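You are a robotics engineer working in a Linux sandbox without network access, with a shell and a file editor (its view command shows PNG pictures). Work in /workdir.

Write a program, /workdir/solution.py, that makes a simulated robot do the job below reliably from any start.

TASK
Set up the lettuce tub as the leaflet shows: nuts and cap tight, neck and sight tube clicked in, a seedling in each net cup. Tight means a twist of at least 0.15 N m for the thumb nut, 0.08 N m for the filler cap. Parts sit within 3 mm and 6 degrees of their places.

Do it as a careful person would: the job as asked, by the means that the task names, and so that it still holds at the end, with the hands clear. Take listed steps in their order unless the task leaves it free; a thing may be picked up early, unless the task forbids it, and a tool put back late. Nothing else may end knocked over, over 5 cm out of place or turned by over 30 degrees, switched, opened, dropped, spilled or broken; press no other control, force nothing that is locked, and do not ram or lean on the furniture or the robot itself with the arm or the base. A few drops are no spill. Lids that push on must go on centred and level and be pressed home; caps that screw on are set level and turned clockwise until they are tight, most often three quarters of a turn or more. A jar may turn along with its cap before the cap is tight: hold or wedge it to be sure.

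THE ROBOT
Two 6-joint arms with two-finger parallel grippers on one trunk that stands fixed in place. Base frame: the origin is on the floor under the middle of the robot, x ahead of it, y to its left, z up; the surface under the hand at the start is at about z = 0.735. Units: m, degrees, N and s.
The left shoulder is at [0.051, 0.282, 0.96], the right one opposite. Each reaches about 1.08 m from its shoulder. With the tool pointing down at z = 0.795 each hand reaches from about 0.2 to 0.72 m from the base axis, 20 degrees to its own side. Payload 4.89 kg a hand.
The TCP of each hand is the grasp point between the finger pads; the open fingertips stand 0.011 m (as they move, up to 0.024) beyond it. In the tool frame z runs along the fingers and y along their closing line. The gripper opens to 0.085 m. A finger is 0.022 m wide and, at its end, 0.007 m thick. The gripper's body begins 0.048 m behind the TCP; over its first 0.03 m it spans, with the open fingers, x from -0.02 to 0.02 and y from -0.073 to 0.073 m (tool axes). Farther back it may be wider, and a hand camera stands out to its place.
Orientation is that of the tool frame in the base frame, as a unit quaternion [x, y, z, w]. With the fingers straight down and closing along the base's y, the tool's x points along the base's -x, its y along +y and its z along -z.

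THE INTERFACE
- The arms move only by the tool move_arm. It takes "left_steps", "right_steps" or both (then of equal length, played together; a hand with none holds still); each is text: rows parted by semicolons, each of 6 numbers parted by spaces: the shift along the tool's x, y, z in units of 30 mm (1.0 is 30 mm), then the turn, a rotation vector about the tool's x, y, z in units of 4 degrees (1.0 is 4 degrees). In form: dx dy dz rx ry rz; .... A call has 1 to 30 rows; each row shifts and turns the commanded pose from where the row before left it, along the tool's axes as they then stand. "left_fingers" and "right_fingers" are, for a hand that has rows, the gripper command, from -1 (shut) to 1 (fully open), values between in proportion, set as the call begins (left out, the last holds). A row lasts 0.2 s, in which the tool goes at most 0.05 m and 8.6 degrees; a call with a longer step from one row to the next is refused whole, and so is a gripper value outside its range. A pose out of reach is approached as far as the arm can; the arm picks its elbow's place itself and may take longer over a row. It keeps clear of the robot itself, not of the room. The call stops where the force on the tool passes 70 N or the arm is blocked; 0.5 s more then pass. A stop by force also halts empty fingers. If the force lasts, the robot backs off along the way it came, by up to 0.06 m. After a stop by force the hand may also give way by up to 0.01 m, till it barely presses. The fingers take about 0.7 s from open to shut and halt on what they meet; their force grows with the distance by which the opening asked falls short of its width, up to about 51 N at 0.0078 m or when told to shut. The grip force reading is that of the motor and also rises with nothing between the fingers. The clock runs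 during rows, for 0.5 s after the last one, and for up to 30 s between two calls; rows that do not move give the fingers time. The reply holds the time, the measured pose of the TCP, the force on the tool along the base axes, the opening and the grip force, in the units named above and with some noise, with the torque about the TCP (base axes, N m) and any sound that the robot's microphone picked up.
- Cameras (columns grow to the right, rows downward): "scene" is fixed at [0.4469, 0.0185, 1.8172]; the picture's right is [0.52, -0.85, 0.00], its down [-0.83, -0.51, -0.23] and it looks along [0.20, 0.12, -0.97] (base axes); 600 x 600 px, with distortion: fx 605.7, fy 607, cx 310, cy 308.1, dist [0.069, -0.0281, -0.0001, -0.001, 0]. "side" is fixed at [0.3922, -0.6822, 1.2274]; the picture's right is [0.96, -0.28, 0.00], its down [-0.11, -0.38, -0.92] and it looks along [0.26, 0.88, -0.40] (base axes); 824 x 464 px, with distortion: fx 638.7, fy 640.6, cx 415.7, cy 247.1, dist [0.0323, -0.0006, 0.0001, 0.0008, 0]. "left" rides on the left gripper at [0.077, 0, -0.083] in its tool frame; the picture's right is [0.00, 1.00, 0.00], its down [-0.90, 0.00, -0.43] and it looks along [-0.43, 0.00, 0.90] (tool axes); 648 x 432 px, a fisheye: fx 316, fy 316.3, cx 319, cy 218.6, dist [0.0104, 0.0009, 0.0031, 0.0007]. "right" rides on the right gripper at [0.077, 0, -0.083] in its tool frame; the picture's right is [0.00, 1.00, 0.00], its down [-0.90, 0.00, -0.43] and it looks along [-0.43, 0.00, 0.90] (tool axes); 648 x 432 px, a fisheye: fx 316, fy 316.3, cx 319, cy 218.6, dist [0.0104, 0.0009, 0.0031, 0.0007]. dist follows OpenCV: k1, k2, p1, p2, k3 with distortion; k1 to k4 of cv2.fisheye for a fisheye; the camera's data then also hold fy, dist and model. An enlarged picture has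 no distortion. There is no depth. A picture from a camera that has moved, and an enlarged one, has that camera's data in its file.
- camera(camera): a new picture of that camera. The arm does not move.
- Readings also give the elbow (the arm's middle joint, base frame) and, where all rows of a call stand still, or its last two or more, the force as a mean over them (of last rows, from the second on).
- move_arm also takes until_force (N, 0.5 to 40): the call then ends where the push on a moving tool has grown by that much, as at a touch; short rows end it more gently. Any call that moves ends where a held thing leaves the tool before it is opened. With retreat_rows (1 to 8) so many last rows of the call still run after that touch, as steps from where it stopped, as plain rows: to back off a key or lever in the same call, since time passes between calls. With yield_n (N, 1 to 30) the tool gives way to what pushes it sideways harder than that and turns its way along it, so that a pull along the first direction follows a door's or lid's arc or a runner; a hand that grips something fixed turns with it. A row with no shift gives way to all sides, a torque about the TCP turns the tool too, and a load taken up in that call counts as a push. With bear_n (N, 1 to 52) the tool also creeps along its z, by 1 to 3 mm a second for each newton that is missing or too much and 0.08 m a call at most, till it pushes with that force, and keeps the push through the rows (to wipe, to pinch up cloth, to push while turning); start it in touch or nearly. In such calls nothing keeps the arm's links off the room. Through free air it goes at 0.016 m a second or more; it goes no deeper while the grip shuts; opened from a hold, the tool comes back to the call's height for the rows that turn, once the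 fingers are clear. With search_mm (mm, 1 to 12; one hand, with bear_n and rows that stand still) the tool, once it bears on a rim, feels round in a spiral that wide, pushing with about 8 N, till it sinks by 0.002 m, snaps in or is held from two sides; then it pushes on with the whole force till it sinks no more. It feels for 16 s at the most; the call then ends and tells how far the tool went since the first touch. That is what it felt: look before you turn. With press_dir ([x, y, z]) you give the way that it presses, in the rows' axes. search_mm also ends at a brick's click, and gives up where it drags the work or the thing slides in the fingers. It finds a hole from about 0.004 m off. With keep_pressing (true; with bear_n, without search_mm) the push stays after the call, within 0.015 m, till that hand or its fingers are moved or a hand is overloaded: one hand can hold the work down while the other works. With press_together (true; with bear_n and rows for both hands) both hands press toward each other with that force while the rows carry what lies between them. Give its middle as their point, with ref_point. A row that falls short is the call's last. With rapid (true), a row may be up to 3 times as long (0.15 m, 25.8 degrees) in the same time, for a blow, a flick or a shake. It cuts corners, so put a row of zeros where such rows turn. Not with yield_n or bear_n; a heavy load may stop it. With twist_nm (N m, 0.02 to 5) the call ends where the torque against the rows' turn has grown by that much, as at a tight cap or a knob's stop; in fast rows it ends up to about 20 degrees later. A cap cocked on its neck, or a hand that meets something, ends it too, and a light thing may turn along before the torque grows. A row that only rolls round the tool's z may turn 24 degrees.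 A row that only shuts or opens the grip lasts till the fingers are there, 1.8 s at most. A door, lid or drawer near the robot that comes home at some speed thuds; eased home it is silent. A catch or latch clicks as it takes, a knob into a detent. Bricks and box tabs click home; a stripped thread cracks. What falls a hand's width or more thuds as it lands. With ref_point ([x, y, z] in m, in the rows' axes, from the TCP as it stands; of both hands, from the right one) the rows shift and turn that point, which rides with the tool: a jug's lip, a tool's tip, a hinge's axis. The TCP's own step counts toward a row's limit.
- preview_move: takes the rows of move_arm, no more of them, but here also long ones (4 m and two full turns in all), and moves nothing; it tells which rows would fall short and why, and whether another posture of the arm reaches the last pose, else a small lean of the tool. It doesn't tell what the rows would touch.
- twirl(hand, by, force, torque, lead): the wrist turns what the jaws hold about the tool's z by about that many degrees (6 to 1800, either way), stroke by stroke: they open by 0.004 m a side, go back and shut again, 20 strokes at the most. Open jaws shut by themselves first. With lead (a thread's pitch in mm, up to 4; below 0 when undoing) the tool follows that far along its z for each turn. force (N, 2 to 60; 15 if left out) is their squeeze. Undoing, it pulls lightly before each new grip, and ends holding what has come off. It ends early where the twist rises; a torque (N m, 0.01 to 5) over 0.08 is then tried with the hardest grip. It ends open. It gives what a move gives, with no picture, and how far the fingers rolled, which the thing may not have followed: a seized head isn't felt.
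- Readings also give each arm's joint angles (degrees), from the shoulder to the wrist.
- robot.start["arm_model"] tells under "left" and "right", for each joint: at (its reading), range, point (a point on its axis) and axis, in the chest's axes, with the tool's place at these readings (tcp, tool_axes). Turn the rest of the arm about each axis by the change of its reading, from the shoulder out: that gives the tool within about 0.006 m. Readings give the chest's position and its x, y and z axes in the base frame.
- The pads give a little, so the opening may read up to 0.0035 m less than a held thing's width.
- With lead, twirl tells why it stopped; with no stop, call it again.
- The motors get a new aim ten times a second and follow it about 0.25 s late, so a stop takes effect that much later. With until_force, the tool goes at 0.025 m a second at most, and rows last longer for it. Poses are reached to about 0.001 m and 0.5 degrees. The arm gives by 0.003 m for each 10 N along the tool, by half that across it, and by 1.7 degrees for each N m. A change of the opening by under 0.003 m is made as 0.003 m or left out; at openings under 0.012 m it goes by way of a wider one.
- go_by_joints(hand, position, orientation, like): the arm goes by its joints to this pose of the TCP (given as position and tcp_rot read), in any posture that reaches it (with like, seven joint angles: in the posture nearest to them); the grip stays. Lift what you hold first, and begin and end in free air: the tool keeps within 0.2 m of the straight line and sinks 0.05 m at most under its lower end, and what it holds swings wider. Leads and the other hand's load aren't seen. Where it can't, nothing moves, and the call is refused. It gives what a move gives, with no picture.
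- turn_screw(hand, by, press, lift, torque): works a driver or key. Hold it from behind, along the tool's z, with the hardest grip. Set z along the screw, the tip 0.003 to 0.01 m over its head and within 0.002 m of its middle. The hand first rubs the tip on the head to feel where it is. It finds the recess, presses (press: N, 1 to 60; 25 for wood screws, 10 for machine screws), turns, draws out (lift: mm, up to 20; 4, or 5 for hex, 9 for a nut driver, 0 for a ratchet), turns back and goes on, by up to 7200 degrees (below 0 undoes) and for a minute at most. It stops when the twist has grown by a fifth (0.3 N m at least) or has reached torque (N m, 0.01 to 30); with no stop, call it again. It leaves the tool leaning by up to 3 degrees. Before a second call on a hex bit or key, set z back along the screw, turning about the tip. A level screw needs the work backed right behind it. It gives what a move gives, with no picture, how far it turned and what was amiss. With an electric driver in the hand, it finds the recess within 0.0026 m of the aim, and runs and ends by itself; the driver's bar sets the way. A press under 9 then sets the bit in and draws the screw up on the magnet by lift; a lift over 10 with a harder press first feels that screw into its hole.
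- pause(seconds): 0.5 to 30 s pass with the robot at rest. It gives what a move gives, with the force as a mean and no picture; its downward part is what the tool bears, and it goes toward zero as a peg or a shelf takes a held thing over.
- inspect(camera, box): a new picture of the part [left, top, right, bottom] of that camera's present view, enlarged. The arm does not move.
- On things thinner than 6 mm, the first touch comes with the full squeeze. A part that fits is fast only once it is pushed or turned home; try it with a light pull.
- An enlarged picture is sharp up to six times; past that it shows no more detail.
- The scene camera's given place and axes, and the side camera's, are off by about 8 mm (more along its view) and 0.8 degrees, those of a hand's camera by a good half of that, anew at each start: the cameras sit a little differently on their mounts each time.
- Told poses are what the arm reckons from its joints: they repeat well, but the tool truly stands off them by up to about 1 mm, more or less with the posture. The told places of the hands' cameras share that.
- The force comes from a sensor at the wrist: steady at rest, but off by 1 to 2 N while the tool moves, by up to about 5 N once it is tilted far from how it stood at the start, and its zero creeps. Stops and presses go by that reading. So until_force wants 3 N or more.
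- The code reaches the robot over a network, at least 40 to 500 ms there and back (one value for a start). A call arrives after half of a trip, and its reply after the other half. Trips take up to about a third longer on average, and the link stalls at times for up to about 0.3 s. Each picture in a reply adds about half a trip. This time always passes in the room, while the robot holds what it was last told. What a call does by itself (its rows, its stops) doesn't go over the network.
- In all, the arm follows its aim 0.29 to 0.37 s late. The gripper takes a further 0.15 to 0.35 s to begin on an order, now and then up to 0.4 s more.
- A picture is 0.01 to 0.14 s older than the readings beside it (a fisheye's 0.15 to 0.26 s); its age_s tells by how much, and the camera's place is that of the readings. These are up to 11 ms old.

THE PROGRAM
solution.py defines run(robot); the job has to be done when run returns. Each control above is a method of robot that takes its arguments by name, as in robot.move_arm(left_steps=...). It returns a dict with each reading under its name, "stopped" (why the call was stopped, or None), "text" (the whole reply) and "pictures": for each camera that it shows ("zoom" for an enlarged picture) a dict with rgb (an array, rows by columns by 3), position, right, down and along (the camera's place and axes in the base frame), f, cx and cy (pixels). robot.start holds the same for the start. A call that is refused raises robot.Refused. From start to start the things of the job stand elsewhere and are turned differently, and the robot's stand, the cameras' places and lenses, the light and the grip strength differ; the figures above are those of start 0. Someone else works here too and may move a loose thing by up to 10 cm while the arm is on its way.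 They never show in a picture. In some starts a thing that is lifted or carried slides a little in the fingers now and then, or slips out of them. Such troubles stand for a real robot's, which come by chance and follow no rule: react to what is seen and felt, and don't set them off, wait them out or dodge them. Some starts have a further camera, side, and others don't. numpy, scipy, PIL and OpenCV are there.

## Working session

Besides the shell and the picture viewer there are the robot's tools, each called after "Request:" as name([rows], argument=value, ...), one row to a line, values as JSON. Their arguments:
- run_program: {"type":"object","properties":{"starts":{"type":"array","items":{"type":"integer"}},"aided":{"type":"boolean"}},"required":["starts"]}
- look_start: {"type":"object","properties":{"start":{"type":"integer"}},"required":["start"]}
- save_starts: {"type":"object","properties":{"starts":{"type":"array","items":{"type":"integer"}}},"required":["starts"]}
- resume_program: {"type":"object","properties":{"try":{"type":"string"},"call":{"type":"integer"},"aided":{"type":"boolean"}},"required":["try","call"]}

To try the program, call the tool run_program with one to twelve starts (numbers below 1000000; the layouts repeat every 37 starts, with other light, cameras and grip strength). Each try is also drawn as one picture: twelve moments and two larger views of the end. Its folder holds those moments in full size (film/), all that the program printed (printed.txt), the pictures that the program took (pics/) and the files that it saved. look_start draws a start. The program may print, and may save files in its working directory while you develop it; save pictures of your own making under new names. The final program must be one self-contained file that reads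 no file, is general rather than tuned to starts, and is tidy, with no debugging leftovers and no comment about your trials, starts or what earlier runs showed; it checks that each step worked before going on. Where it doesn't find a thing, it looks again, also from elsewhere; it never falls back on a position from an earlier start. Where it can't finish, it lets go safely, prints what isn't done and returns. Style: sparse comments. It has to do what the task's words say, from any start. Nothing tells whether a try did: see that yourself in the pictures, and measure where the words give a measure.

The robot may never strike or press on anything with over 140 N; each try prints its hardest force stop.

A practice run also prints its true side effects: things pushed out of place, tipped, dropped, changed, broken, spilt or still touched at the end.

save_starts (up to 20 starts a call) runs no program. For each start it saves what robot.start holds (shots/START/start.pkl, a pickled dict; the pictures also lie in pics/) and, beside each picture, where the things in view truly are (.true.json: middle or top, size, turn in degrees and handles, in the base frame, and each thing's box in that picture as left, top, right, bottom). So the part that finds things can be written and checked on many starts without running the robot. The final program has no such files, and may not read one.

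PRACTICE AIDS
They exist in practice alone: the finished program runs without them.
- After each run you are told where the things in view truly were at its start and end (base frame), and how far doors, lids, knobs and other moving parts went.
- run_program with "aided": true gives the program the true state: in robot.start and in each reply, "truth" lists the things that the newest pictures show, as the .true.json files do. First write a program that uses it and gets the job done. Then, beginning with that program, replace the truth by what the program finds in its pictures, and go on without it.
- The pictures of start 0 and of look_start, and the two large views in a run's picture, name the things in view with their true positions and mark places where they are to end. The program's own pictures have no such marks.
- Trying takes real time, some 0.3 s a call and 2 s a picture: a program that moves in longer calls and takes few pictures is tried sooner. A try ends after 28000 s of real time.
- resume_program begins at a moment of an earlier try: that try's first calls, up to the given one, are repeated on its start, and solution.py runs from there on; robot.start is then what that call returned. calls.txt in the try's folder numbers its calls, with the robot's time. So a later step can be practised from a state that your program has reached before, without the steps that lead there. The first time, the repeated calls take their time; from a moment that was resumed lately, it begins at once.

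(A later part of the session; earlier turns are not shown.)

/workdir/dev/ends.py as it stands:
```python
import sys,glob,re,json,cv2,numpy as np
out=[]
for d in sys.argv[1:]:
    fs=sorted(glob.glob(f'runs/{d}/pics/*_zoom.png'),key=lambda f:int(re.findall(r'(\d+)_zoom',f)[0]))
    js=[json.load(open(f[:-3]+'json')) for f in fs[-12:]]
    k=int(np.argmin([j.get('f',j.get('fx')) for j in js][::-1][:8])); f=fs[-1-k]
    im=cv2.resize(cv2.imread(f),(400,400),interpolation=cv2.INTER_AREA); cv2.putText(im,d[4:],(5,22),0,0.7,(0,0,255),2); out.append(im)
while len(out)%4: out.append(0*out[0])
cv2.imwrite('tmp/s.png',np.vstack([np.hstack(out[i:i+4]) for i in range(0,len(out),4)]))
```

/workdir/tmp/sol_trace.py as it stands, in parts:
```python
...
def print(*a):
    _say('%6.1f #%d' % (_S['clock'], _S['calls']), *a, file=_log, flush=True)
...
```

Request:
run_program(starts=[102,107,111,114,118,121,125,129,133,34,35,36], aided=false)

```text
start 102: the program ran to its end; ended at 1484 s after 553 calls; force stops 0; side effects: none; picture: runs/048_start102/film.png
truly, at the start (base frame, m): level float middle [0.58, -0.03, 0.792], turned -90.0 degrees; holed tub lid middle [0.705, 0.46, 0.77], turned 0.0 degrees; net cup middle [0.66, -0.035, 0.767], turned -90.0 degrees; lettuce seedling middle [0.83, 0.354, 0.786], turned -90.0 degrees; net cup middle [0.468, -0.063, 0.758], turned -149.0 degrees; lettuce seedling middle [0.831, 0.284, 0.786], turned -23.0 degrees; net cup middle [0.656, -0.124, 0.767], turned 91.0 degrees; lettuce seedling middle [0.79, 0.214, 0.786], turned -133.0 degrees; net cup middle [0.745, -0.035, 0.767], turned -90.0 degrees; lettuce seedling middle [0.83, 0.146, 0.786], turned 111.0 degrees; net cup middle [0.868, -0.145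, 0.767], turned 172.0 degrees; lettuce seedling middle [0.829, 0.075, 0.786], turned 178.0 degrees; net cup middle [0.79, -0.203, 0.767], turned -82.0 degrees; lettuce seedling middle [0.829, 0.004, 0.786], turned -115.0 degrees; thumb nut middle [0.68, -0.195, 0.751], turned -135.0 degrees; thumb nut middle [0.614, -0.187, 0.751], turned 136.0 degrees
truly, at the end (base frame, m): level float middle [0.608, 0.079, 0.796], turned -135.0 degrees; holed tub lid middle [0.659, 0.18, 0.83], turned -91.0 degrees; net cup middle [0.706, 0.206, 0.809], turned -1.0 degrees; lettuce seedling middle [0.614, 0.144, 0.831], turned -77.0 degrees; net cup middle [0.706, 0.143, 0.809], turned -135.0 degrees; lettuce seedling middle [0.615, 0.268, 0.831], turned -46.0 degrees; net cup middle [0.614, 0.269, 0.809], turned 119.0 degrees; lettuce seedling middle [0.706, 0.27, 0.831], turned 180.0 degrees; net cup middle [0.707, 0.268, 0.809], turned -61.0 degrees; lettuce seedling middle [0.706, 0.207, 0.831], turned 100.0 degrees; net cup middle [0.613, 0.206, 0.809], turned 126.0 degrees; lettuce seedling middle [0.614, 0.207, 0.831], turned 105.0 degrees; net cup middle [0.614, 0.145, 0.809], turned -53.0 degrees; lettuce seedling middle [0.706, 0.143, 0.831], turned -79.0 degrees; thumb nut middle [0.66, 0.308, 0.827], turned -107.0 degrees; thumb nut middle [0.659, 0.052, 0.827], turned 41.0 degrees
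The thumb nut is tight after 6.1 turns.
The thumb nut is tight after 6.4 turns.
The sight tube has clicked in.
The filler neck has clicked in.
The filler cap is tight after 3.0 turns.
All parts are fitted.

start 107: the program ran to its end; ended at 1510 s after 587 calls; force stops 0; side effects: none; picture: runs/048_start107/film.png
truly, at the start (base frame, m): level float middle [0.578, -0.093, 0.783], turned -132.0 degrees; holed tub lid middle [0.805, 0.41, 0.77], turned 0.0 degrees; net cup middle [0.76, -0.085, 0.767], turned -90.0 degrees; lettuce seedling middle [0.93, 0.304, 0.786], turned -90.0 degrees; net cup middle [0.508, -0.203, 0.758], turned -36.0 degrees; lettuce seedling middle [0.931, 0.234, 0.786], turned -23.0 degrees; net cup middle [0.707, -0.282, 0.767], turned 180.0 degrees; lettuce seedling middle [0.931, 0.166, 0.786], turned 44.0 degrees; net cup middle [0.845, -0.085, 0.767], turned -90.0 degrees; lettuce seedling middle [0.93, 0.096, 0.786], turned 111.0 degrees; net cup middle [0.845, -0.17, 0.767], turned -90.0 degrees; lettuce seedling middle [0.929, 0.025, 0.786], turned 178.0 degrees; net cup middle [0.845, -0.255, 0.767], turned -90.0 degrees; lettuce seedling middle [0.929, -0.046, 0.786], turned -115.0 degrees; thumb nut middle [0.766, -0.154, 0.751], turned 161.0 degrees; thumb nut middle [0.668, -0.198, 0.751], turned 110.0 degrees
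truly, at the end (base frame, m): level float middle [0.707, 0.031, 0.796], turned -103.0 degrees; holed tub lid middle [0.761, 0.131, 0.83], turned -91.0 degrees; net cup middle [0.809, 0.217, 0.809], turned -46.0 degrees; lettuce seedling middle [0.716, 0.156, 0.831], turned -76.0 degrees; net cup middle [0.716, 0.157, 0.809], turned -68.0 degrees; lettuce seedling middle [0.807, 0.093, 0.831], turned -63.0 degrees; net cup middle [0.716, 0.094, 0.809], turned -135.0 degrees; lettuce seedling middle [0.809, 0.217, 0.831], turned -15.0 degrees; net cup middle [0.807, 0.156, 0.809], turned -16.0 degrees; lettuce seedling middle [0.715, 0.219, 0.831], turned 163.0 degrees; net cup middle [0.717, 0.219, 0.809], turned -50.0 degrees; lettuce seedling middle [0.805, 0.155, 0.831], turned -146.0 degrees; net cup middle [0.807, 0.093, 0.809], turned -60.0 degrees; lettuce seedling middle [0.714, 0.093, 0.831], turned -136.0 degrees; thumb nut middle [0.76, 0.002, 0.827], turned -137.0 degrees; thumb nut middle [0.762, 0.258, 0.827], turned 138.0 degrees
The thumb nut is tight after 6.1 turns.
The thumb nut is tight after 6.0 turns.
The sight tube has clicked in.
The filler neck has clicked in.
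After a pop, a press on the filler neck gave a click.
The filler cap is tight after 4.4 turns.
Trying again: the hand did not arrive (stopped in row 6 (right hand): the held thing left the tool; the commanded pose is now the measured one).
All parts are fitted.

start 111: the program ran to its end; ended at 1341 s after 507 calls; force stops 0; side effects: none; picture: runs/048_start111/film.png
truly, at the start (base frame, m): level float middle [0.58, 0.02, 0.792], turned -90.0 degrees; holed tub lid middle [0.705, 0.51, 0.77], turned 0.0 degrees; net cup middle [0.66, 0.015, 0.767], turned -90.0 degrees; lettuce seedling middle [0.83, 0.404, 0.786], turned -90.0 degrees; net cup middle [0.661, -0.118, 0.767], turned 124.0 degrees; lettuce seedling middle [0.831, 0.334, 0.786], turned -23.0 degrees; net cup middle [0.555, -0.108, 0.767], turned -1.0 degrees; lettuce seedling middle [0.831, 0.266, 0.786], turned 44.0 degrees; net cup middle [0.731, 0.027, 0.767], turned 25.0 degrees; lettuce seedling middle [0.791, 0.19, 0.786], turned 175.0 degrees; net cup middle [0.745, -0.07, 0.767], turned -90.0 degrees; lettuce seedling middle [0.829, 0.125, 0.786], turned 178.0 degrees; net cup middle [0.745, -0.155, 0.767], turned -90.0 degrees; lettuce seedling middle [0.813, 0.017, 0.786], turned 58.0 degrees; thumb nut middle [0.58, -0.04, 0.751], turned -90.0 degrees; thumb nut middle [0.531, -0.007, 0.744], turned 165.0 degrees
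truly, at the end (base frame, m): level float middle [0.608, 0.128, 0.796], turned -92.0 degrees; holed tub lid middle [0.661, 0.23, 0.83], turned -90.0 degrees; net cup middle [0.708, 0.256, 0.809], turned 0.0 degrees; lettuce seedling middle [0.616, 0.194, 0.831], turned 43.0 degrees; net cup middle [0.615, 0.318, 0.809], turned 171.0 degrees; lettuce seedling middle [0.615, 0.255, 0.831], turned -64.0 degrees; net cup middle [0.615, 0.256, 0.809], turned -2.0 degrees; lettuce seedling middle [0.707, 0.255, 0.831], turned -77.0 degrees; net cup middle [0.707, 0.318, 0.809], turned 70.0 degrees; lettuce seedling middle [0.706, 0.318, 0.831], turned 177.0 degrees; net cup middle [0.707, 0.193, 0.809], turned -120.0 degrees; lettuce seedling middle [0.706, 0.194, 0.831], turned 105.0 degrees; net cup middle [0.615, 0.194, 0.809], turned -32.0 degrees; lettuce seedling middle [0.613, 0.318, 0.831], turned 160.0 degrees; thumb nut middle [0.661, 0.357, 0.827], turned 8.0 degrees; thumb nut middle [0.661, 0.101, 0.827], turned 153.0 degrees
The thumb nut is tight after 6.0 turns.
The thumb nut is tight after 6.1 turns.
The sight tube has clicked in.
The filler neck has clicked in.
The filler cap is tight after 3.0 turns.
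All parts are fitted.

start 114: the program ran to its end; ended at 1430 s after 551 calls; force stops 0; side effects: none; picture: runs/048_start114/film.png
truly, at the start (base frame, m): level float middle [0.356, -0.01, 0.783], turned 4.0 degrees; holed tub lid middle [0.655, 0.51, 0.77], turned 0.0 degrees; net cup middle [0.592, -0.033, 0.767], turned 160.0 degrees; lettuce seedling middle [0.78, 0.404, 0.786], turned -90.0 degrees; net cup middle [0.422, -0.013, 0.758], turned -166.0 degrees; lettuce seedling middle [0.781, 0.334, 0.786], turned -23.0 degrees; net cup middle [0.651, -0.157, 0.767], turned 45.0 degrees; lettuce seedling middle [0.781, 0.266, 0.786], turned 44.0 degrees; net cup middle [0.684, 0.026, 0.767], turned -72.0 degrees; lettuce seedling middle [0.78, 0.196, 0.786], turned 111.0 degrees; net cup middle [0.723, -0.06, 0.767], turned 96.0 degrees; lettuce seedling middle [0.779, 0.125, 0.786], turned 178.0 degrees; net cup middle [0.739, -0.168, 0.767], turned -122.0 degrees; lettuce seedling middle [0.78, 0.054, 0.786], turned -115.0 degrees; thumb nut middle [0.555, -0.118, 0.751], turned 118.0 degrees; thumb nut middle [0.507, 0.011, 0.751], turned -109.0 degrees
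truly, at the end (base frame, m): level float middle [0.559, 0.129, 0.796], turned -11.0 degrees; holed tub lid middle [0.611, 0.229, 0.83], turned -90.0 degrees; net cup middle [0.658, 0.256, 0.809], turned -139.0 degrees; lettuce seedling middle [0.567, 0.193, 0.831], turned 46.0 degrees; net cup middle [0.658, 0.193, 0.809], turned -166.0 degrees; lettuce seedling middle [0.563, 0.317, 0.831], turned -4.0 degrees; net cup middle [0.565, 0.253, 0.809], turned 29.0 degrees; lettuce seedling middle [0.659, 0.317, 0.831], turned -17.0 degrees; net cup middle [0.658, 0.317, 0.809], turned -15.0 degrees; lettuce seedling middle [0.657, 0.194, 0.831], turned 103.0 degrees; net cup middle [0.564, 0.317, 0.809], turned 96.0 degrees; lettuce seedling middle [0.658, 0.258, 0.831], turned 92.0 degrees; net cup middle [0.566, 0.192, 0.809], turned -107.0 degrees; lettuce seedling middle [0.564, 0.252, 0.831], turned -76.0 degrees; thumb nut middle [0.612, 0.101, 0.827], turned 90.0 degrees; thumb nut middle [0.61, 0.357, 0.827], turned -118.0 degrees
Trying again: the hand did not arrive (stopped in row 6 (left hand): the held thing left the tool; the commanded pose is now the measured one).
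Trying again: the hand did not arrive (stopped in row 5 (left hand): the held thing left the tool; the commanded pose is now the measured one).
The thumb nut is tight after 6.0 turns.
The thumb nut is tight after 6.0 turns.
The sight tube has clicked in.
The filler neck has clicked in.
The filler cap is tight after 3.0 turns.
All parts are fitted.

start 118: the program ran to its end; ended at 1512 s after 511 calls; force stops 0; side effects: none; picture: runs/048_start118/film.png
truly, at the start (base frame, m): level float middle [0.548, 0.032, 0.783], turned -173.0 degrees; holed tub lid middle [0.755, 0.56, 0.77], turned 0.0 degrees; net cup middle [0.718, 0.05, 0.767], turned 33.0 degrees; lettuce seedling middle [0.88, 0.454, 0.786], turned -90.0 degrees; net cup middle [0.47, -0.012, 0.758], turned 124.0 degrees; lettuce seedling middle [0.881, 0.385, 0.786], turned -23.0 degrees; net cup middle [0.71, -0.105, 0.767], turned -90.0 degrees; lettuce seedling middle [0.881, 0.316, 0.786], turned 44.0 degrees; net cup middle [0.795, 0.065, 0.767], turned -90.0 degrees; lettuce seedling middle [0.88, 0.246, 0.786], turned 111.0 degrees; net cup middle [0.795, -0.02, 0.767], turned -90.0 degrees; lettuce seedling middle [0.879, 0.175, 0.786], turned 178.0 degrees; net cup middle [0.782, -0.117, 0.767], turned 12.0 degrees; lettuce seedling middle [0.879, 0.104, 0.786], turned -115.0 degrees; thumb nut middle [0.457, -0.082, 0.742], turned 24.0 degrees; thumb nut middle [0.705, -0.03, 0.751], turned 158.0 degrees
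truly, at the end (base frame, m): level float middle [0.657, 0.181, 0.796], turned 173.0 degrees; holed tub lid middle [0.711, 0.28, 0.83], turned -90.0 degrees; net cup middle [0.758, 0.369, 0.809], turned 63.0 degrees; lettuce seedling middle [0.667, 0.244, 0.831], turned 45.0 degrees; net cup middle [0.665, 0.368, 0.809], turned 153.0 degrees; lettuce seedling middle [0.667, 0.306, 0.831], turned 55.0 degrees; net cup middle [0.666, 0.244, 0.809], turned -33.0 degrees; lettuce seedling middle [0.666, 0.368, 0.831], turned -1.0 degrees; net cup middle [0.758, 0.306, 0.809], turned -15.0 degrees; lettuce seedling middle [0.756, 0.369, 0.831], turned 162.0 degrees; net cup middle [0.758, 0.244, 0.809], turned -106.0 degrees; lettuce seedling middle [0.757, 0.305, 0.831], turned -152.0 degrees; net cup middle [0.666, 0.306, 0.809], turned 8.0 degrees; lettuce seedling middle [0.758, 0.244, 0.831], turned -77.0 degrees; thumb nut middle [0.711, 0.153, 0.827], turned 67.0 degrees; thumb nut middle [0.71, 0.409, 0.827], turned -158.0 degrees
The thumb nut is tight after 6.0 turns.
The thumb nut is tight after 6.1 turns.
The sight tube has clicked in.
The filler neck has clicked in.
The filler cap is tight after 2.9 turns.
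All parts are fitted.

start 121: the program ran to its end; ended at 1321 s after 496 calls; force stops 0; side effects: none; picture: runs/048_start121/film.png
truly, at the start (base frame, m): level float middle [0.522, 0.001, 0.783], turned -91.0 degrees; holed tub lid middle [0.755, 0.51, 0.77], turned 0.0 degrees; net cup middle [0.535, -0.143, 0.758], turned -106.0 degrees; lettuce seedling middle [0.88, 0.404, 0.786], turned -90.0 degrees; net cup middle [0.709, -0.018, 0.767], turned -90.0 degrees; lettuce seedling middle [0.881, 0.334, 0.786], turned -23.0 degrees; net cup middle [0.73, -0.146, 0.767], turned 108.0 degrees; lettuce seedling middle [0.834, 0.276, 0.786], turned 2.0 degrees; net cup middle [0.785, 0.029, 0.767], turned -134.0 degrees; lettuce seedling middle [0.88, 0.196, 0.786], turned 111.0 degrees; net cup middle [0.795, -0.07, 0.767], turned -90.0 degrees; lettuce seedling middle [0.879, 0.125, 0.786], turned 178.0 degrees; net cup middle [0.806, -0.167, 0.767], turned -106.0 degrees; lettuce seedling middle [0.88, 0.054, 0.786], turned -115.0 degrees; thumb nut middle [0.578, -0.028, 0.746], turned 153.0 degrees; thumb nut middle [0.65, -0.17, 0.751], turned -125.0 degrees
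truly, at the end (base frame, m): level float middle [0.658, 0.128, 0.796], turned -116.0 degrees; holed tub lid middle [0.709, 0.229, 0.83], turned -90.0 degrees; net cup middle [0.664, 0.317, 0.809], turned -35.0 degrees; lettuce seedling middle [0.665, 0.193, 0.831], turned 44.0 degrees; net cup middle [0.756, 0.317, 0.809], turned -45.0 degrees; lettuce seedling middle [0.756, 0.254, 0.831], turned -64.0 degrees; net cup middle [0.664, 0.255, 0.809], turned 88.0 degrees; lettuce seedling middle [0.665, 0.254, 0.831], turned -61.0 degrees; net cup middle [0.755, 0.255, 0.809], turned -45.0 degrees; lettuce seedling middle [0.756, 0.318, 0.831], turned 161.0 degrees; net cup middle [0.756, 0.192, 0.809], turned -136.0 degrees; lettuce seedling middle [0.755, 0.193, 0.831], turned 88.0 degrees; net cup middle [0.664, 0.193, 0.809], turned -94.0 degrees; lettuce seedling middle [0.665, 0.315, 0.831], turned -17.0 degrees; thumb nut middle [0.71, 0.357, 0.827], turned 141.0 degrees; thumb nut middle [0.71, 0.101, 0.827], turned -50.0 degrees
The thumb nut is tight after 6.0 turns.
The thumb nut is tight after 6.1 turns.
The sight tube has clicked in.
The filler neck has clicked in.
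The filler cap is tight after 3.0 turns.
All parts are fitted.

start 125: the program ran to its end; ended at 1309 s after 488 calls; force stops 0; side effects: none; picture: runs/048_start125/film.png
truly, at the start (base frame, m): level float middle [0.69, -0.17, 0.792], turned 147.0 degrees; holed tub lid middle [0.805, 0.36, 0.77], turned 0.0 degrees; net cup middle [0.76, -0.135, 0.767], turned -90.0 degrees; lettuce seedling middle [0.93, 0.254, 0.786], turned -90.0 degrees; net cup middle [0.76, -0.22, 0.767], turned -90.0 degrees; lettuce seedling middle [0.931, 0.184, 0.786], turned -23.0 degrees; net cup middle [0.486, -0.141, 0.758], turned -76.0 degrees; lettuce seedling middle [0.886, 0.121, 0.786], turned 170.0 degrees; net cup middle [0.852, -0.106, 0.767], turned -102.0 degrees; lettuce seedling middle [0.93, 0.046, 0.786], turned 111.0 degrees; net cup middle [0.845, -0.22, 0.767], turned -90.0 degrees; lettuce seedling middle [0.929, -0.025, 0.786], turned 178.0 degrees; net cup middle [0.871, -0.292, 0.767], turned -103.0 degrees; lettuce seedling middle [0.929, -0.096, 0.786], turned -115.0 degrees; thumb nut middle [0.751, -0.299, 0.751], turned 99.0 degrees; thumb nut middle [0.603, -0.142, 0.742], turned -45.0 degrees
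truly, at the end (base frame, m): level float middle [0.707, -0.021, 0.796], turned 164.0 degrees; holed tub lid middle [0.759, 0.08, 0.83], turned -90.0 degrees; net cup middle [0.805, 0.106, 0.809], turned -91.0 degrees; lettuce seedling middle [0.713, 0.169, 0.831], turned -32.0 degrees; net cup middle [0.805, 0.043, 0.809], turned -133.0 degrees; lettuce seedling middle [0.713, 0.044, 0.831], turned -78.0 degrees; net cup middle [0.714, 0.105, 0.809], turned -139.0 degrees; lettuce seedling middle [0.805, 0.042, 0.831], turned -75.0 degrees; net cup middle [0.806, 0.169, 0.809], turned -102.0 degrees; lettuce seedling middle [0.804, 0.17, 0.831], turned 148.0 degrees; net cup middle [0.713, 0.168, 0.809], turned -15.0 degrees; lettuce seedling middle [0.712, 0.104, 0.831], turned -166.0 degrees; net cup middle [0.713, 0.044, 0.809], turned -43.0 degrees; lettuce seedling middle [0.804, 0.105, 0.831], turned -131.0 degrees; thumb nut middle [0.759, -0.048, 0.827], turned 157.0 degrees; thumb nut middle [0.759, 0.208, 0.827], turned -34.0 degrees
The thumb nut is tight after 6.0 turns.
The thumb nut is tight after 6.0 turns.
The sight tube has clicked in.
The filler neck has clicked in.
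The filler cap is tight after 3.0 turns.
All parts are fitted.

start 129: the program ran to its end; ended at 1299 s after 508 calls; force stops 0; side effects: none; picture: runs/048_start129/film.png
truly, at the start (base frame, m): level float middle [0.63, -0.03, 0.792], turned -90.0 degrees; holed tub lid middle [0.755, 0.46, 0.77], turned 0.0 degrees; net cup middle [0.71, -0.035, 0.767], turned -90.0 degrees; lettuce seedling middle [0.88, 0.354, 0.786], turned -90.0 degrees; net cup middle [0.715, -0.135, 0.767], turned -175.0 degrees; lettuce seedling middle [0.836, 0.291, 0.786], turned 162.0 degrees; net cup middle [0.71, -0.205, 0.767], turned -90.0 degrees; lettuce seedling middle [0.881, 0.216, 0.786], turned 44.0 degrees; net cup middle [0.795, -0.035, 0.767], turned -90.0 degrees; lettuce seedling middle [0.846, 0.145, 0.786], turned 102.0 degrees; net cup middle [0.787, -0.132, 0.767], turned -7.0 degrees; lettuce seedling middle [0.879, 0.075, 0.786], turned 178.0 degrees; net cup middle [0.795, -0.205, 0.767], turned -90.0 degrees; lettuce seedling middle [0.879, 0.004, 0.786], turned -115.0 degrees; thumb nut middle [0.559, -0.059, 0.742], turned 72.0 degrees; thumb nut middle [0.518, -0.163, 0.742], turned 114.0 degrees
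truly, at the end (base frame, m): level float middle [0.657, 0.079, 0.796], turned -93.0 degrees; holed tub lid middle [0.71, 0.178, 0.83], turned -90.0 degrees; net cup middle [0.757, 0.266, 0.809], turned -45.0 degrees; lettuce seedling middle [0.663, 0.202, 0.831], turned -77.0 degrees; net cup middle [0.665, 0.266, 0.809], turned -101.0 degrees; lettuce seedling middle [0.662, 0.267, 0.831], turned 163.0 degrees; net cup middle [0.664, 0.142, 0.809], turned -45.0 degrees; lettuce seedling middle [0.757, 0.142, 0.831], turned -78.0 degrees; net cup middle [0.756, 0.204, 0.809], turned -16.0 degrees; lettuce seedling middle [0.755, 0.265, 0.831], turned 165.0 degrees; net cup middle [0.756, 0.142, 0.809], turned -23.0 degrees; lettuce seedling middle [0.756, 0.207, 0.831], turned 91.0 degrees; net cup middle [0.664, 0.205, 0.809], turned -120.0 degrees; lettuce seedling middle [0.663, 0.141, 0.831], turned -111.0 degrees; thumb nut middle [0.71, 0.307, 0.827], turned 59.0 degrees; thumb nut middle [0.71, 0.051, 0.827], turned 114.0 degrees
The thumb nut is tight after 6.0 turns.
The thumb nut is tight after 6.0 turns.
The sight tube has clicked in.
The filler neck has clicked in.
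The filler cap is tight after 3.0 turns.
All parts are fitted.

start 133: the program ran to its end; ended at 1513 s after 606 calls; force stops 0; side effects: none; picture: runs/048_start133/film.png
truly, at the start (base frame, m): level float middle [0.51, -0.106, 0.783], turned 3.0 degrees; holed tub lid middle [0.755, 0.46, 0.77], turned 0.0 degrees; net cup middle [0.71, -0.035, 0.767], turned -90.0 degrees; lettuce seedling middle [0.88, 0.354, 0.786], turned -90.0 degrees; net cup middle [0.71, -0.12, 0.767], turned -90.0 degrees; lettuce seedling middle [0.881, 0.285, 0.786], turned -23.0 degrees; net cup middle [0.612, -0.145, 0.767], turned 76.0 degrees; lettuce seedling middle [0.881, 0.216, 0.786], turned 44.0 degrees; net cup middle [0.795, -0.035, 0.767], turned -90.0 degrees; lettuce seedling middle [0.88, 0.146, 0.786], turned 111.0 degrees; net cup middle [0.806, -0.138, 0.767], turned 84.0 degrees; lettuce seedling middle [0.879, 0.075, 0.786], turned 178.0 degrees; net cup middle [0.82, -0.218, 0.767], turned 47.0 degrees; lettuce seedling middle [0.893, -0.035, 0.786], turned 21.0 degrees; thumb nut middle [0.592, -0.052, 0.751], turned -50.0 degrees; thumb nut middle [0.65, -0.224, 0.751], turned 146.0 degrees
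truly, at the end (base frame, m): level float middle [0.656, 0.08, 0.796], turned 17.0 degrees; holed tub lid middle [0.71, 0.18, 0.83], turned -91.0 degrees; net cup middle [0.756, 0.143, 0.809], turned -91.0 degrees; lettuce seedling middle [0.666, 0.206, 0.831], turned -76.0 degrees; net cup middle [0.666, 0.269, 0.809], turned -77.0 degrees; lettuce seedling middle [0.664, 0.145, 0.831], turned 43.0 degrees; net cup middle [0.758, 0.268, 0.809], turned 117.0 degrees; lettuce seedling middle [0.757, 0.205, 0.831], turned -77.0 degrees; net cup middle [0.757, 0.206, 0.809], turned 10.0 degrees; lettuce seedling middle [0.757, 0.268, 0.831], turned 162.0 degrees; net cup middle [0.665, 0.207, 0.809], turned -7.0 degrees; lettuce seedling middle [0.755, 0.145, 0.831], turned 104.0 degrees; net cup middle [0.664, 0.145, 0.809], turned 46.0 degrees; lettuce seedling middle [0.666, 0.269, 0.831], turned 29.0 degrees; thumb nut middle [0.712, 0.308, 0.827], turned -28.0 degrees; thumb nut middle [0.709, 0.052, 0.827], turned -155.0 degrees
The thumb nut is tight after 6.0 turns.
The thumb nut is tight after 6.0 turns.
The sight tube has clicked in.
The filler neck has clicked in.
Trying again: the hand did not arrive (stopped in row 5 (right hand): the held thing left the tool; the commanded pose is now the measured one).
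Trying again: the fingers met something at the filler cap.
Trying again: the grip missed the filler cap.
After a pop, a press on the filler neck gave a click.
The filler cap is tight after 2.7 turns.
All parts are fitted.

start 34: the program ran to its end; ended at 1545 s after 585 calls; force stops 0; side effects: none; picture: runs/048_start34/film.png
truly, at the start (base frame, m): level float middle [0.558, -0.017, 0.783], turned 3.0 degrees; holed tub lid middle [0.805, 0.51, 0.77], turned 0.0 degrees; net cup middle [0.537, -0.088, 0.758], turned 42.0 degrees; lettuce seedling middle [0.93, 0.404, 0.786], turned -90.0 degrees; net cup middle [0.76, -0.07, 0.767], turned -90.0 degrees; lettuce seedling middle [0.931, 0.334, 0.786], turned -23.0 degrees; net cup middle [0.688, -0.097, 0.767], turned 79.0 degrees; lettuce seedling middle [0.931, 0.266, 0.786], turned 44.0 degrees; net cup middle [0.845, 0.015, 0.767], turned -90.0 degrees; lettuce seedling middle [0.93, 0.196, 0.786], turned 111.0 degrees; net cup middle [0.852, -0.079, 0.767], turned -67.0 degrees; lettuce seedling middle [0.929, 0.125, 0.786], turned 178.0 degrees; net cup middle [0.845, -0.155, 0.767], turned -90.0 degrees; lettuce seedling middle [0.93, 0.054, 0.786], turned -115.0 degrees; thumb nut middle [0.674, -0.008, 0.751], turned 52.0 degrees; thumb nut middle [0.758, -0.001, 0.751], turned 10.0 degrees
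truly, at the end (base frame, m): level float middle [0.708, 0.129, 0.796], turned 25.0 degrees; holed tub lid middle [0.759, 0.229, 0.83], turned -90.0 degrees; net cup middle [0.713, 0.317, 0.809], turned 73.0 degrees; lettuce seedling middle [0.807, 0.255, 0.831], turned -77.0 degrees; net cup middle [0.713, 0.255, 0.809], turned -104.0 degrees; lettuce seedling middle [0.713, 0.317, 0.831], turned -18.0 degrees; net cup middle [0.805, 0.193, 0.809], turned 64.0 degrees; lettuce seedling middle [0.805, 0.192, 0.831], turned -77.0 degrees; net cup middle [0.805, 0.317, 0.809], turned -60.0 degrees; lettuce seedling middle [0.804, 0.316, 0.831], turned 160.0 degrees; net cup middle [0.807, 0.256, 0.809], turned 21.0 degrees; lettuce seedling middle [0.713, 0.253, 0.831], turned -118.0 degrees; net cup middle [0.714, 0.193, 0.809], turned -59.0 degrees; lettuce seedling middle [0.714, 0.192, 0.831], turned 25.0 degrees; thumb nut middle [0.759, 0.102, 0.827], turned 39.0 degrees; thumb nut middle [0.76, 0.358, 0.827], turned -80.0 degrees
The thumb nut is tight after 6.0 turns.
The thumb nut is tight after 6.0 turns.
The sight tube has clicked in.
Trying again: the grip missed the filler neck.
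The filler neck has clicked in.
The filler cap is tight after 3.0 turns.
All parts are fitted.

start 35: the program ran to its end; ended at 1422 s after 509 calls; force stops 0; side effects: none; picture: runs/048_start35/film.png
truly, at the start (base frame, m): level float middle [0.603, -0.046, 0.792], turned -104.0 degrees; holed tub lid middle [0.705, 0.51, 0.77], turned 0.0 degrees; net cup middle [0.66, 0.015, 0.767], turned -90.0 degrees; lettuce seedling middle [0.83, 0.404, 0.786], turned -90.0 degrees; net cup middle [0.66, -0.07, 0.767], turned -90.0 degrees; lettuce seedling middle [0.831, 0.334, 0.786], turned -23.0 degrees; net cup middle [0.66, -0.155, 0.767], turned -90.0 degrees; lettuce seedling middle [0.794, 0.272, 0.786], turned 74.0 degrees; net cup middle [0.745, 0.015, 0.767], turned -90.0 degrees; lettuce seedling middle [0.83, 0.196, 0.786], turned 111.0 degrees; net cup middle [0.743, -0.05, 0.767], turned -91.0 degrees; lettuce seedling middle [0.829, 0.125, 0.786], turned 178.0 degrees; net cup middle [0.745, -0.155, 0.767], turned -90.0 degrees; lettuce seedling middle [0.83, 0.054, 0.786], turned -115.0 degrees; thumb nut middle [0.563, -0.177, 0.751], turned 20.0 degrees; thumb nut middle [0.532, -0.137, 0.746], turned -34.0 degrees
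truly, at the end (base frame, m): level float middle [0.607, 0.13, 0.796], turned -76.0 degrees; holed tub lid middle [0.661, 0.231, 0.83], turned -90.0 degrees; net cup middle [0.707, 0.257, 0.809], turned 0.0 degrees; lettuce seedling middle [0.614, 0.194, 0.831], turned 42.0 degrees; net cup middle [0.615, 0.319, 0.809], turned -60.0 degrees; lettuce seedling middle [0.708, 0.255, 0.831], turned -65.0 degrees; net cup middle [0.614, 0.194, 0.809], turned -30.0 degrees; lettuce seedling middle [0.615, 0.258, 0.831], turned 89.0 degrees; net cup middle [0.707, 0.319, 0.809], turned -139.0 degrees; lettuce seedling middle [0.705, 0.32, 0.831], turned 161.0 degrees; net cup middle [0.707, 0.194, 0.809], turned -122.0 degrees; lettuce seedling middle [0.707, 0.195, 0.831], turned 89.0 degrees; net cup middle [0.615, 0.257, 0.809], turned -90.0 degrees; lettuce seedling middle [0.616, 0.319, 0.831], turned -18.0 degrees; thumb nut middle [0.66, 0.358, 0.827], turned 93.0 degrees; thumb nut middle [0.659, 0.102, 0.827], turned -55.0 degrees
The thumb nut is tight after 6.1 turns.
The thumb nut is tight after 6.1 turns.
The sight tube has clicked in.
The filler neck has clicked in.
The filler cap is tight after 3.0 turns.
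All parts are fitted.

start 36: the program ran to its end; ended at 1448 s after 521 calls; force stops 0; side effects: none; picture: runs/048_start36/film.png
truly, at the start (base frame, m): level float middle [0.479, -0.105, 0.783], turned 135.0 degrees; holed tub lid middle [0.755, 0.41, 0.77], turned 0.0 degrees; net cup middle [0.523, -0.174, 0.758], turned 160.0 degrees; lettuce seedling middle [0.88, 0.304, 0.786], turned -90.0 degrees; net cup middle [0.71, -0.17, 0.767], turned -90.0 degrees; lettuce seedling middle [0.881, 0.234, 0.786], turned -23.0 degrees; net cup middle [0.71, -0.255, 0.767], turned -90.0 degrees; lettuce seedling middle [0.881, 0.166, 0.786], turned 44.0 degrees; net cup middle [0.795, -0.085, 0.767], turned -90.0 degrees; lettuce seedling middle [0.88, 0.096, 0.786], turned 111.0 degrees; net cup middle [0.78, -0.158, 0.767], turned 15.0 degrees; lettuce seedling middle [0.736, -0.08, 0.786], turned 1.0 degrees; net cup middle [0.795, -0.255, 0.767], turned -90.0 degrees; lettuce seedling middle [0.879, -0.046, 0.786], turned -115.0 degrees; thumb nut middle [0.602, -0.217, 0.751], turned 3.0 degrees; thumb nut middle [0.662, -0.083, 0.751], turned -167.0 degrees
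truly, at the end (base frame, m): level float middle [0.658, 0.03, 0.796], turned 125.0 degrees; holed tub lid middle [0.711, 0.128, 0.83], turned -90.0 degrees; net cup middle [0.666, 0.216, 0.809], turned -167.0 degrees; lettuce seedling middle [0.758, 0.154, 0.831], turned -77.0 degrees; net cup middle [0.757, 0.216, 0.809], turned -121.0 degrees; lettuce seedling middle [0.666, 0.215, 0.831], turned -16.0 degrees; net cup middle [0.666, 0.153, 0.809], turned -120.0 degrees; lettuce seedling middle [0.758, 0.091, 0.831], turned -76.0 degrees; net cup middle [0.757, 0.092, 0.809], turned -105.0 degrees; lettuce seedling middle [0.755, 0.216, 0.831], turned 163.0 degrees; net cup middle [0.758, 0.154, 0.809], turned 76.0 degrees; lettuce seedling middle [0.666, 0.153, 0.831], turned -74.0 degrees; net cup middle [0.666, 0.092, 0.809], turned -30.0 degrees; lettuce seedling middle [0.665, 0.09, 0.831], turned -135.0 degrees; thumb nut middle [0.711, 0.001, 0.827], turned 16.0 degrees; thumb nut middle [0.711, 0.257, 0.827], turned -168.0 degrees
The thumb nut is tight after 6.0 turns.
The thumb nut is tight after 6.1 turns.
The sight tube has clicked in.
The filler neck has clicked in.
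The filler cap is tight after 3.0 turns.
All parts are fitted.
```

```bash
cd /workdir && md5sum solution.py && python3 dev/ends.py 048_start{102,107,111,114,118,121,125,129,133,34,35,36} && ls -la tmp/s.png
```

```text
fe4a22d0a5b541816e90d5b6da182f42  solution.py
-rw-r--r-- 1 agent agent 2737091 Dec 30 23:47 tmp/s.png
```

View /workdir/tmp/s.png

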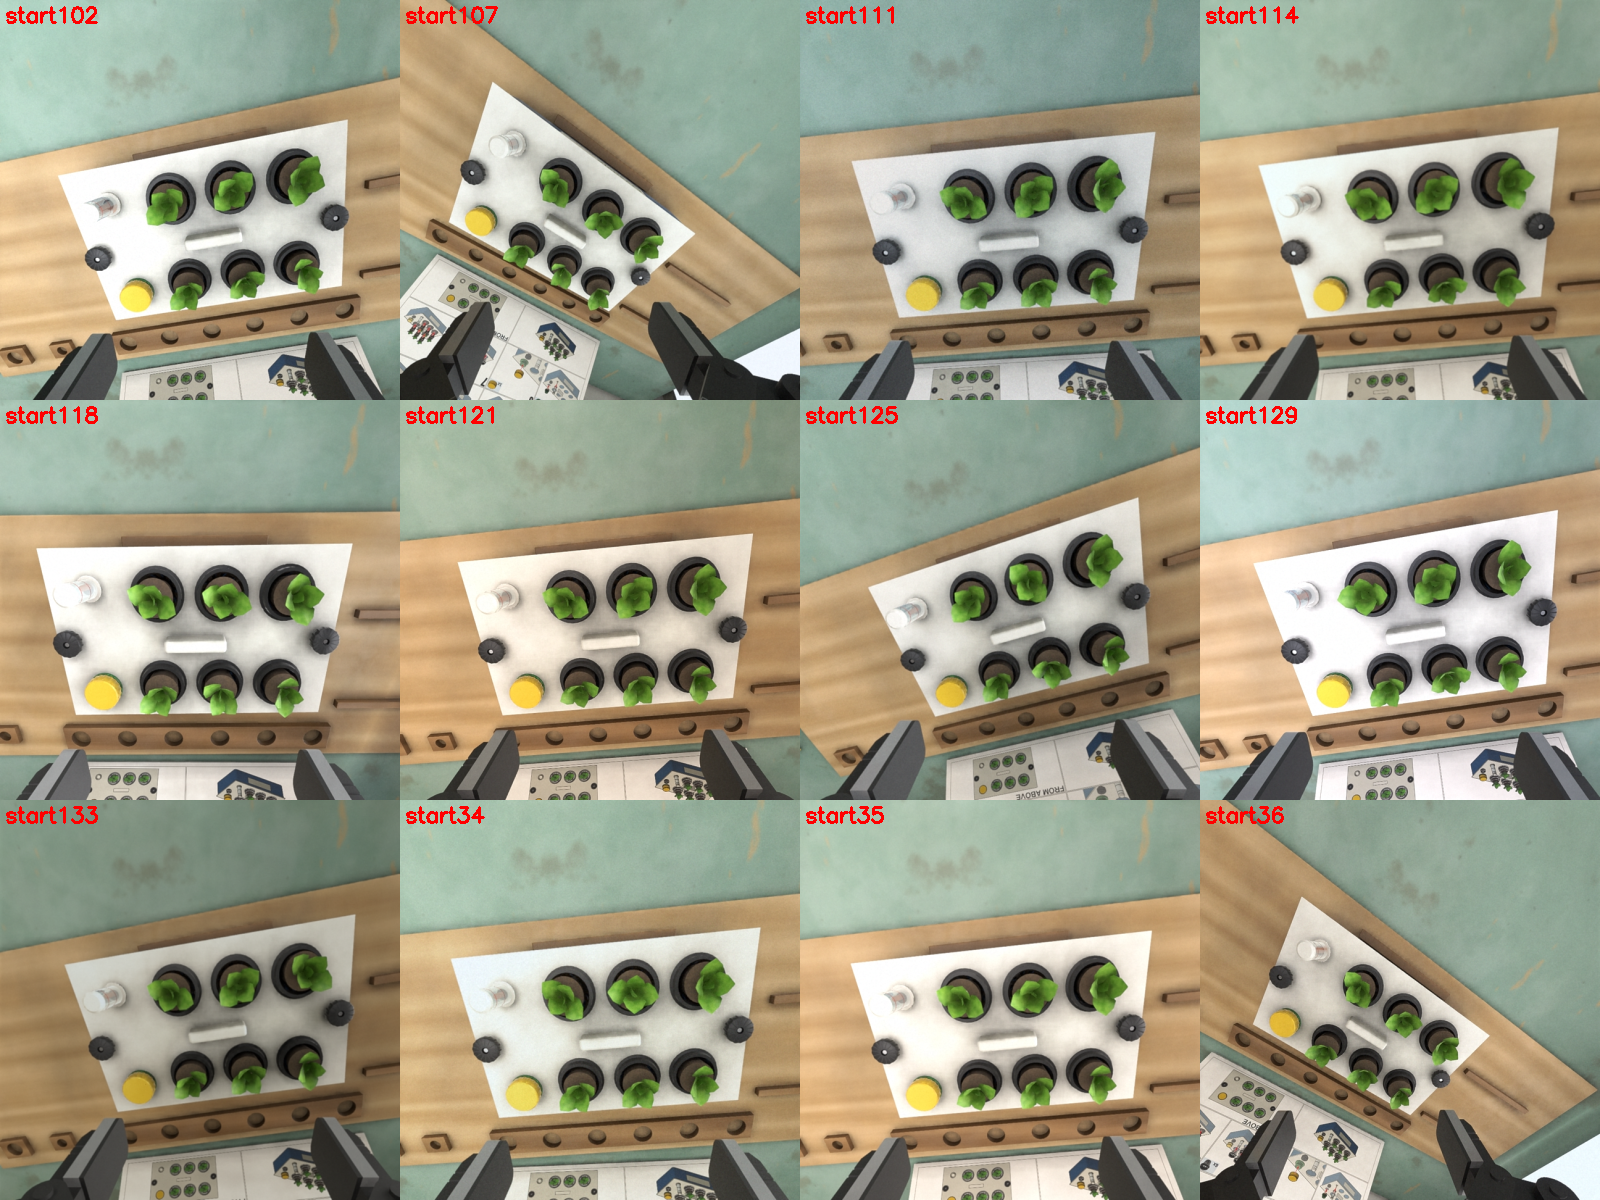

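```bash
cd /workdir && ls -d */048_start* 2>/dev/null | head -20; for d in $(ls -d */048_start*); do echo "=== $d"; cat $d/printed.txt | cut -c1-200 | head -40; done
```

```text
runs/048_start102
runs/048_start107
runs/048_start111
runs/048_start114
runs/048_start118
runs/048_start121
runs/048_start125
runs/048_start129
runs/048_start133
runs/048_start34
runs/048_start35
runs/048_start36
=== runs/048_start102
The thumb nut is tight after 6.1 turns.
The thumb nut is tight after 6.4 turns.
The sight tube has clicked in.
The filler neck has clicked in.
The filler cap is tight after 3.0 turns.
All parts are fitted.
=== runs/048_start107
The thumb nut is tight after 6.1 turns.
The thumb nut is tight after 6.0 turns.
The sight tube has clicked in.
The filler neck has clicked in.
After a pop, a press on the filler neck gave a click.
The filler cap is tight after 4.4 turns.
Trying again: the hand did not arrive (stopped in row 6 (right hand): the held thing left the tool; the commanded pose is now the measured one).
All parts are fitted.
=== runs/048_start111
The thumb nut is tight after 6.0 turns.
The thumb nut is tight after 6.1 turns.
The sight tube has clicked in.
The filler neck has clicked in.
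The filler cap is tight after 3.0 turns.
All parts are fitted.
=== runs/048_start114
Trying again: the hand did not arrive (stopped in row 6 (left hand): the held thing left the tool; the commanded pose is now the measured one).
Trying again: the hand did not arrive (stopped in row 5 (left hand): the held thing left the tool; the commanded pose is now the measured one).
The thumb nut is tight after 6.0 turns.
The thumb nut is tight after 6.0 turns.
The sight tube has clicked in.
The filler neck has clicked in.
The filler cap is tight after 3.0 turns.
All parts are fitted.
=== runs/048_start118
The thumb nut is tight after 6.0 turns.
The thumb nut is tight after 6.1 turns.
The sight tube has clicked in.
The filler neck has clicked in.
The filler cap is tight after 2.9 turns.
All parts are fitted.
=== runs/048_start121
The thumb nut is tight after 6.0 turns.
The thumb nut is tight after 6.1 turns.
The sight tube has clicked in.
The filler neck has clicked in.
The filler cap is tight after 3.0 turns.
All parts are fitted.
=== runs/048_start125
The thumb nut is tight after 6.0 turns.
The thumb nut is tight after 6.0 turns.
The sight tube has clicked in.
The filler neck has clicked in.
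The filler cap is tight after 3.0 turns.
All parts are fitted.
=== runs/048_start129
The thumb nut is tight after 6.0 turns.
The thumb nut is tight after 6.0 turns.
The sight tube has clicked in.
The filler neck has clicked in.
The filler cap is tight after 3.0 turns.
All parts are fitted.
=== runs/048_start133
The thumb nut is tight after 6.0 turns.
The thumb nut is tight after 6.0 turns.
The sight tube has clicked in.
The filler neck has clicked in.
Trying again: the hand did not arrive (stopped in row 5 (right hand): the held thing left the tool; the commanded pose is now the measured one).
Trying again: the fingers met something at the filler cap.
Trying again: the grip missed the filler cap.
After a pop, a press on the filler neck gave a click.
The filler cap is tight after 2.7 turns.
All parts are fitted.
=== runs/048_start34
The thumb nut is tight after 6.0 turns.
The thumb nut is tight after 6.0 turns.
The sight tube has clicked in.
Trying again: the grip missed the filler neck.
The filler neck has clicked in.
The filler cap is tight after 3.0 turns.
All parts are fitted.
=== runs/048_start35
The thumb nut is tight after 6.1 turns.
The thumb nut is tight after 6.1 turns.
The sight tube has clicked in.
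The filler neck has clicked in.
The filler cap is tight after 3.0 turns.
All parts are fitted.
=== runs/048_start36
The thumb nut is tight after 6.0 turns.
The thumb nut is tight after 6.1 turns.
The sight tube has clicked in.
The filler neck has clicked in.
The filler cap is tight after 3.0 turns.
All parts are fitted.
```

```bash
cd /workdir && cat dev/strip.py; grep -n "open(\|np.load\|imread\|imwrite\|pickle\|truth" solution.py | head; grep -c "#" solution.py; grep -n "#" solution.py | head -40
```

```text
# strip.py RUN from_s to_s [step] [crop] -> tmp/s.png of the program's own pictures
import sys,glob,re,cv2,numpy as np
d,a,b=sys.argv[1],float(sys.argv[2]),float(sys.argv[3]); step=int(sys.argv[4]) if len(sys.argv)>4 else 1
crop=float(sys.argv[5]) if len(sys.argv)>5 else 0.6
fs=sorted(glob.glob(f'runs/{d}/pics/*_zoom.png'),key=lambda f:int(re.findall(r'(\d+)_zoom',f)[0]))
ts=[(int(l.split()[0]),float(l.split()[1])) for l in open(f'runs/{d}/calls.txt') if 'inspect' in l]
out=[]
for f,(n,t) in [(f,x) for f,x in zip(fs,ts) if a<=x[1]<=b][::step][:48]:
    im=cv2.imread(f); h=im.shape[0]; m=int(h*(1-crop)/2); im=cv2.resize(im[m:h-m,m:h-m],(200,200),interpolation=cv2.INTER_AREA)
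    cv2.putText(im,f'#{n} {t:.0f}s',(3,14),0,0.45,(0,0,255),1); out.append(im)
print(len(fs),len(ts),len(out))
while len(out)%8: out.append(0*out[0])
cv2.imwrite('tmp/s.png',np.vstack([np.hstack(out[i:i+8]) for i in range(0,len(out),8)]))
30
22:FAULTS = (Trouble, ValueError)  # the latter comes from a fit to a picture that shows nothing
25:# ---------------------------------------------------------------- geometry
74:# ---------------------------------------------------------------- shapes
76:# In the plane of log(red / green) and log(blue / green) each colour is a wedge: its direction, its half
77:# width at grey, how fast it widens, and its range, which is longer in shade. Then its log(lightness).
265:THREAD = 6  # mm that a nut or the cap runs down
293:# what shows of a cup in the lid, and of a seedling in a cup
354:# ---------------------------------------------------------------- vision
493:        beyond = evidence[:, 48:] * np.where(colour[:, 48:] == SOIL, 0.35, 0.7)  # shadows pass for soil
534:    key = unit(key - own * (dot(own, key) / (dot(own, own) + 3600))[:, None])  # blind to shading
559:            if isinstance(thing.shape, Lathe):  # a spin about its own axis does not show
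595:# ---------------------------------------------------------------- the bench
597:# Boxes in mm from the middle of the tub's rim: their ranges of x, y and z.
881:# ---------------------------------------------------------------- arms
1024:# ---------------------------------------------------------------- grips
1026:# Where on its axis a part is held, how far past that the fingertips reach, its width there and the
1027:# opening to ask for, all in mm. The first hold is the best.
1052:        self.lack = max(4 * MM - past_axis, 0) * (roll == 0)  # a round part slips from so shallow a grip
1070:        if shape is SEEDLING and hold[0] < 40 and 30 < abs(lean) < 90:  # a slanting pad meets the taper higher up
1113:    if thing.shape is SEEDLING and thing.tilt < 1:  # the fingers go beside the leaves
1115:    elif thing.shape is SEEDLING:  # a lying plug swivels out of a grip at its top
1163:# ---------------------------------------------------------------- looking, taking and putting down
1167:LONG, SLIDE = (FLOAT, TUBE), 0.035  # these parts can slide so far down between the pads and still be held
1269:    # ------------------------------------------------------------ first look
1315:    # ------------------------------------------------------------ single things
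1448:        if shape is NECK:  # it lies head down, and rights itself from a slant
1542:# ---------------------------------------------------------------- the job
1591:            if shape is CAP:  # a spiral search may lever the neck out
1595:            elif shape is TUBE and k < 8:  # or twist the tube in the fingers
1630:        if not self.clicked:  # it may have tilted in the fingers, or still stand on the rim
```

```bash
cd /workdir && ls runs/048_start107 runs/048_start107/film; python3 - <<'E'
import cv2,glob,re,numpy as np
out=[]
for s in (102,107,133):
    fs=sorted(glob.glob(f'runs/048_start{s}/film/*'))
    print(s,fs[-3:],cv2.imread(fs[-1]).shape)
E
grep -n "left the tool" runs/048_start114/calls.txt runs/048_start107/calls.txt runs/048_start133/calls.txt | cut -c1-200
```

```text
runs/048_start107:
calls.txt
film
film.png
pics
printed.txt
solution.py

runs/048_start107/film:
00_0s.png
01_23s.png
02_64s.png
03_91s.png
04_133s.png
05_168s.png
06_400s.png
07_599s.png
08_826s.png
09_1077s.png
10_1397s.png
11_1510s.png
102 ['runs/048_start102/film/09_898s.png', 'runs/048_start102/film/10_1297s.png', 'runs/048_start102/film/11_1484s.png'] (400, 640, 3)
107 ['runs/048_start107/film/09_1077s.png', 'runs/048_start107/film/10_1397s.png', 'runs/048_start107/film/11_1510s.png'] (400, 640, 3)
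133 ['runs/048_start133/film/09_1024s.png', 'runs/048_start133/film/10_1400s.png', 'runs/048_start133/film/11_1513s.png'] (400, 640, 3)
```

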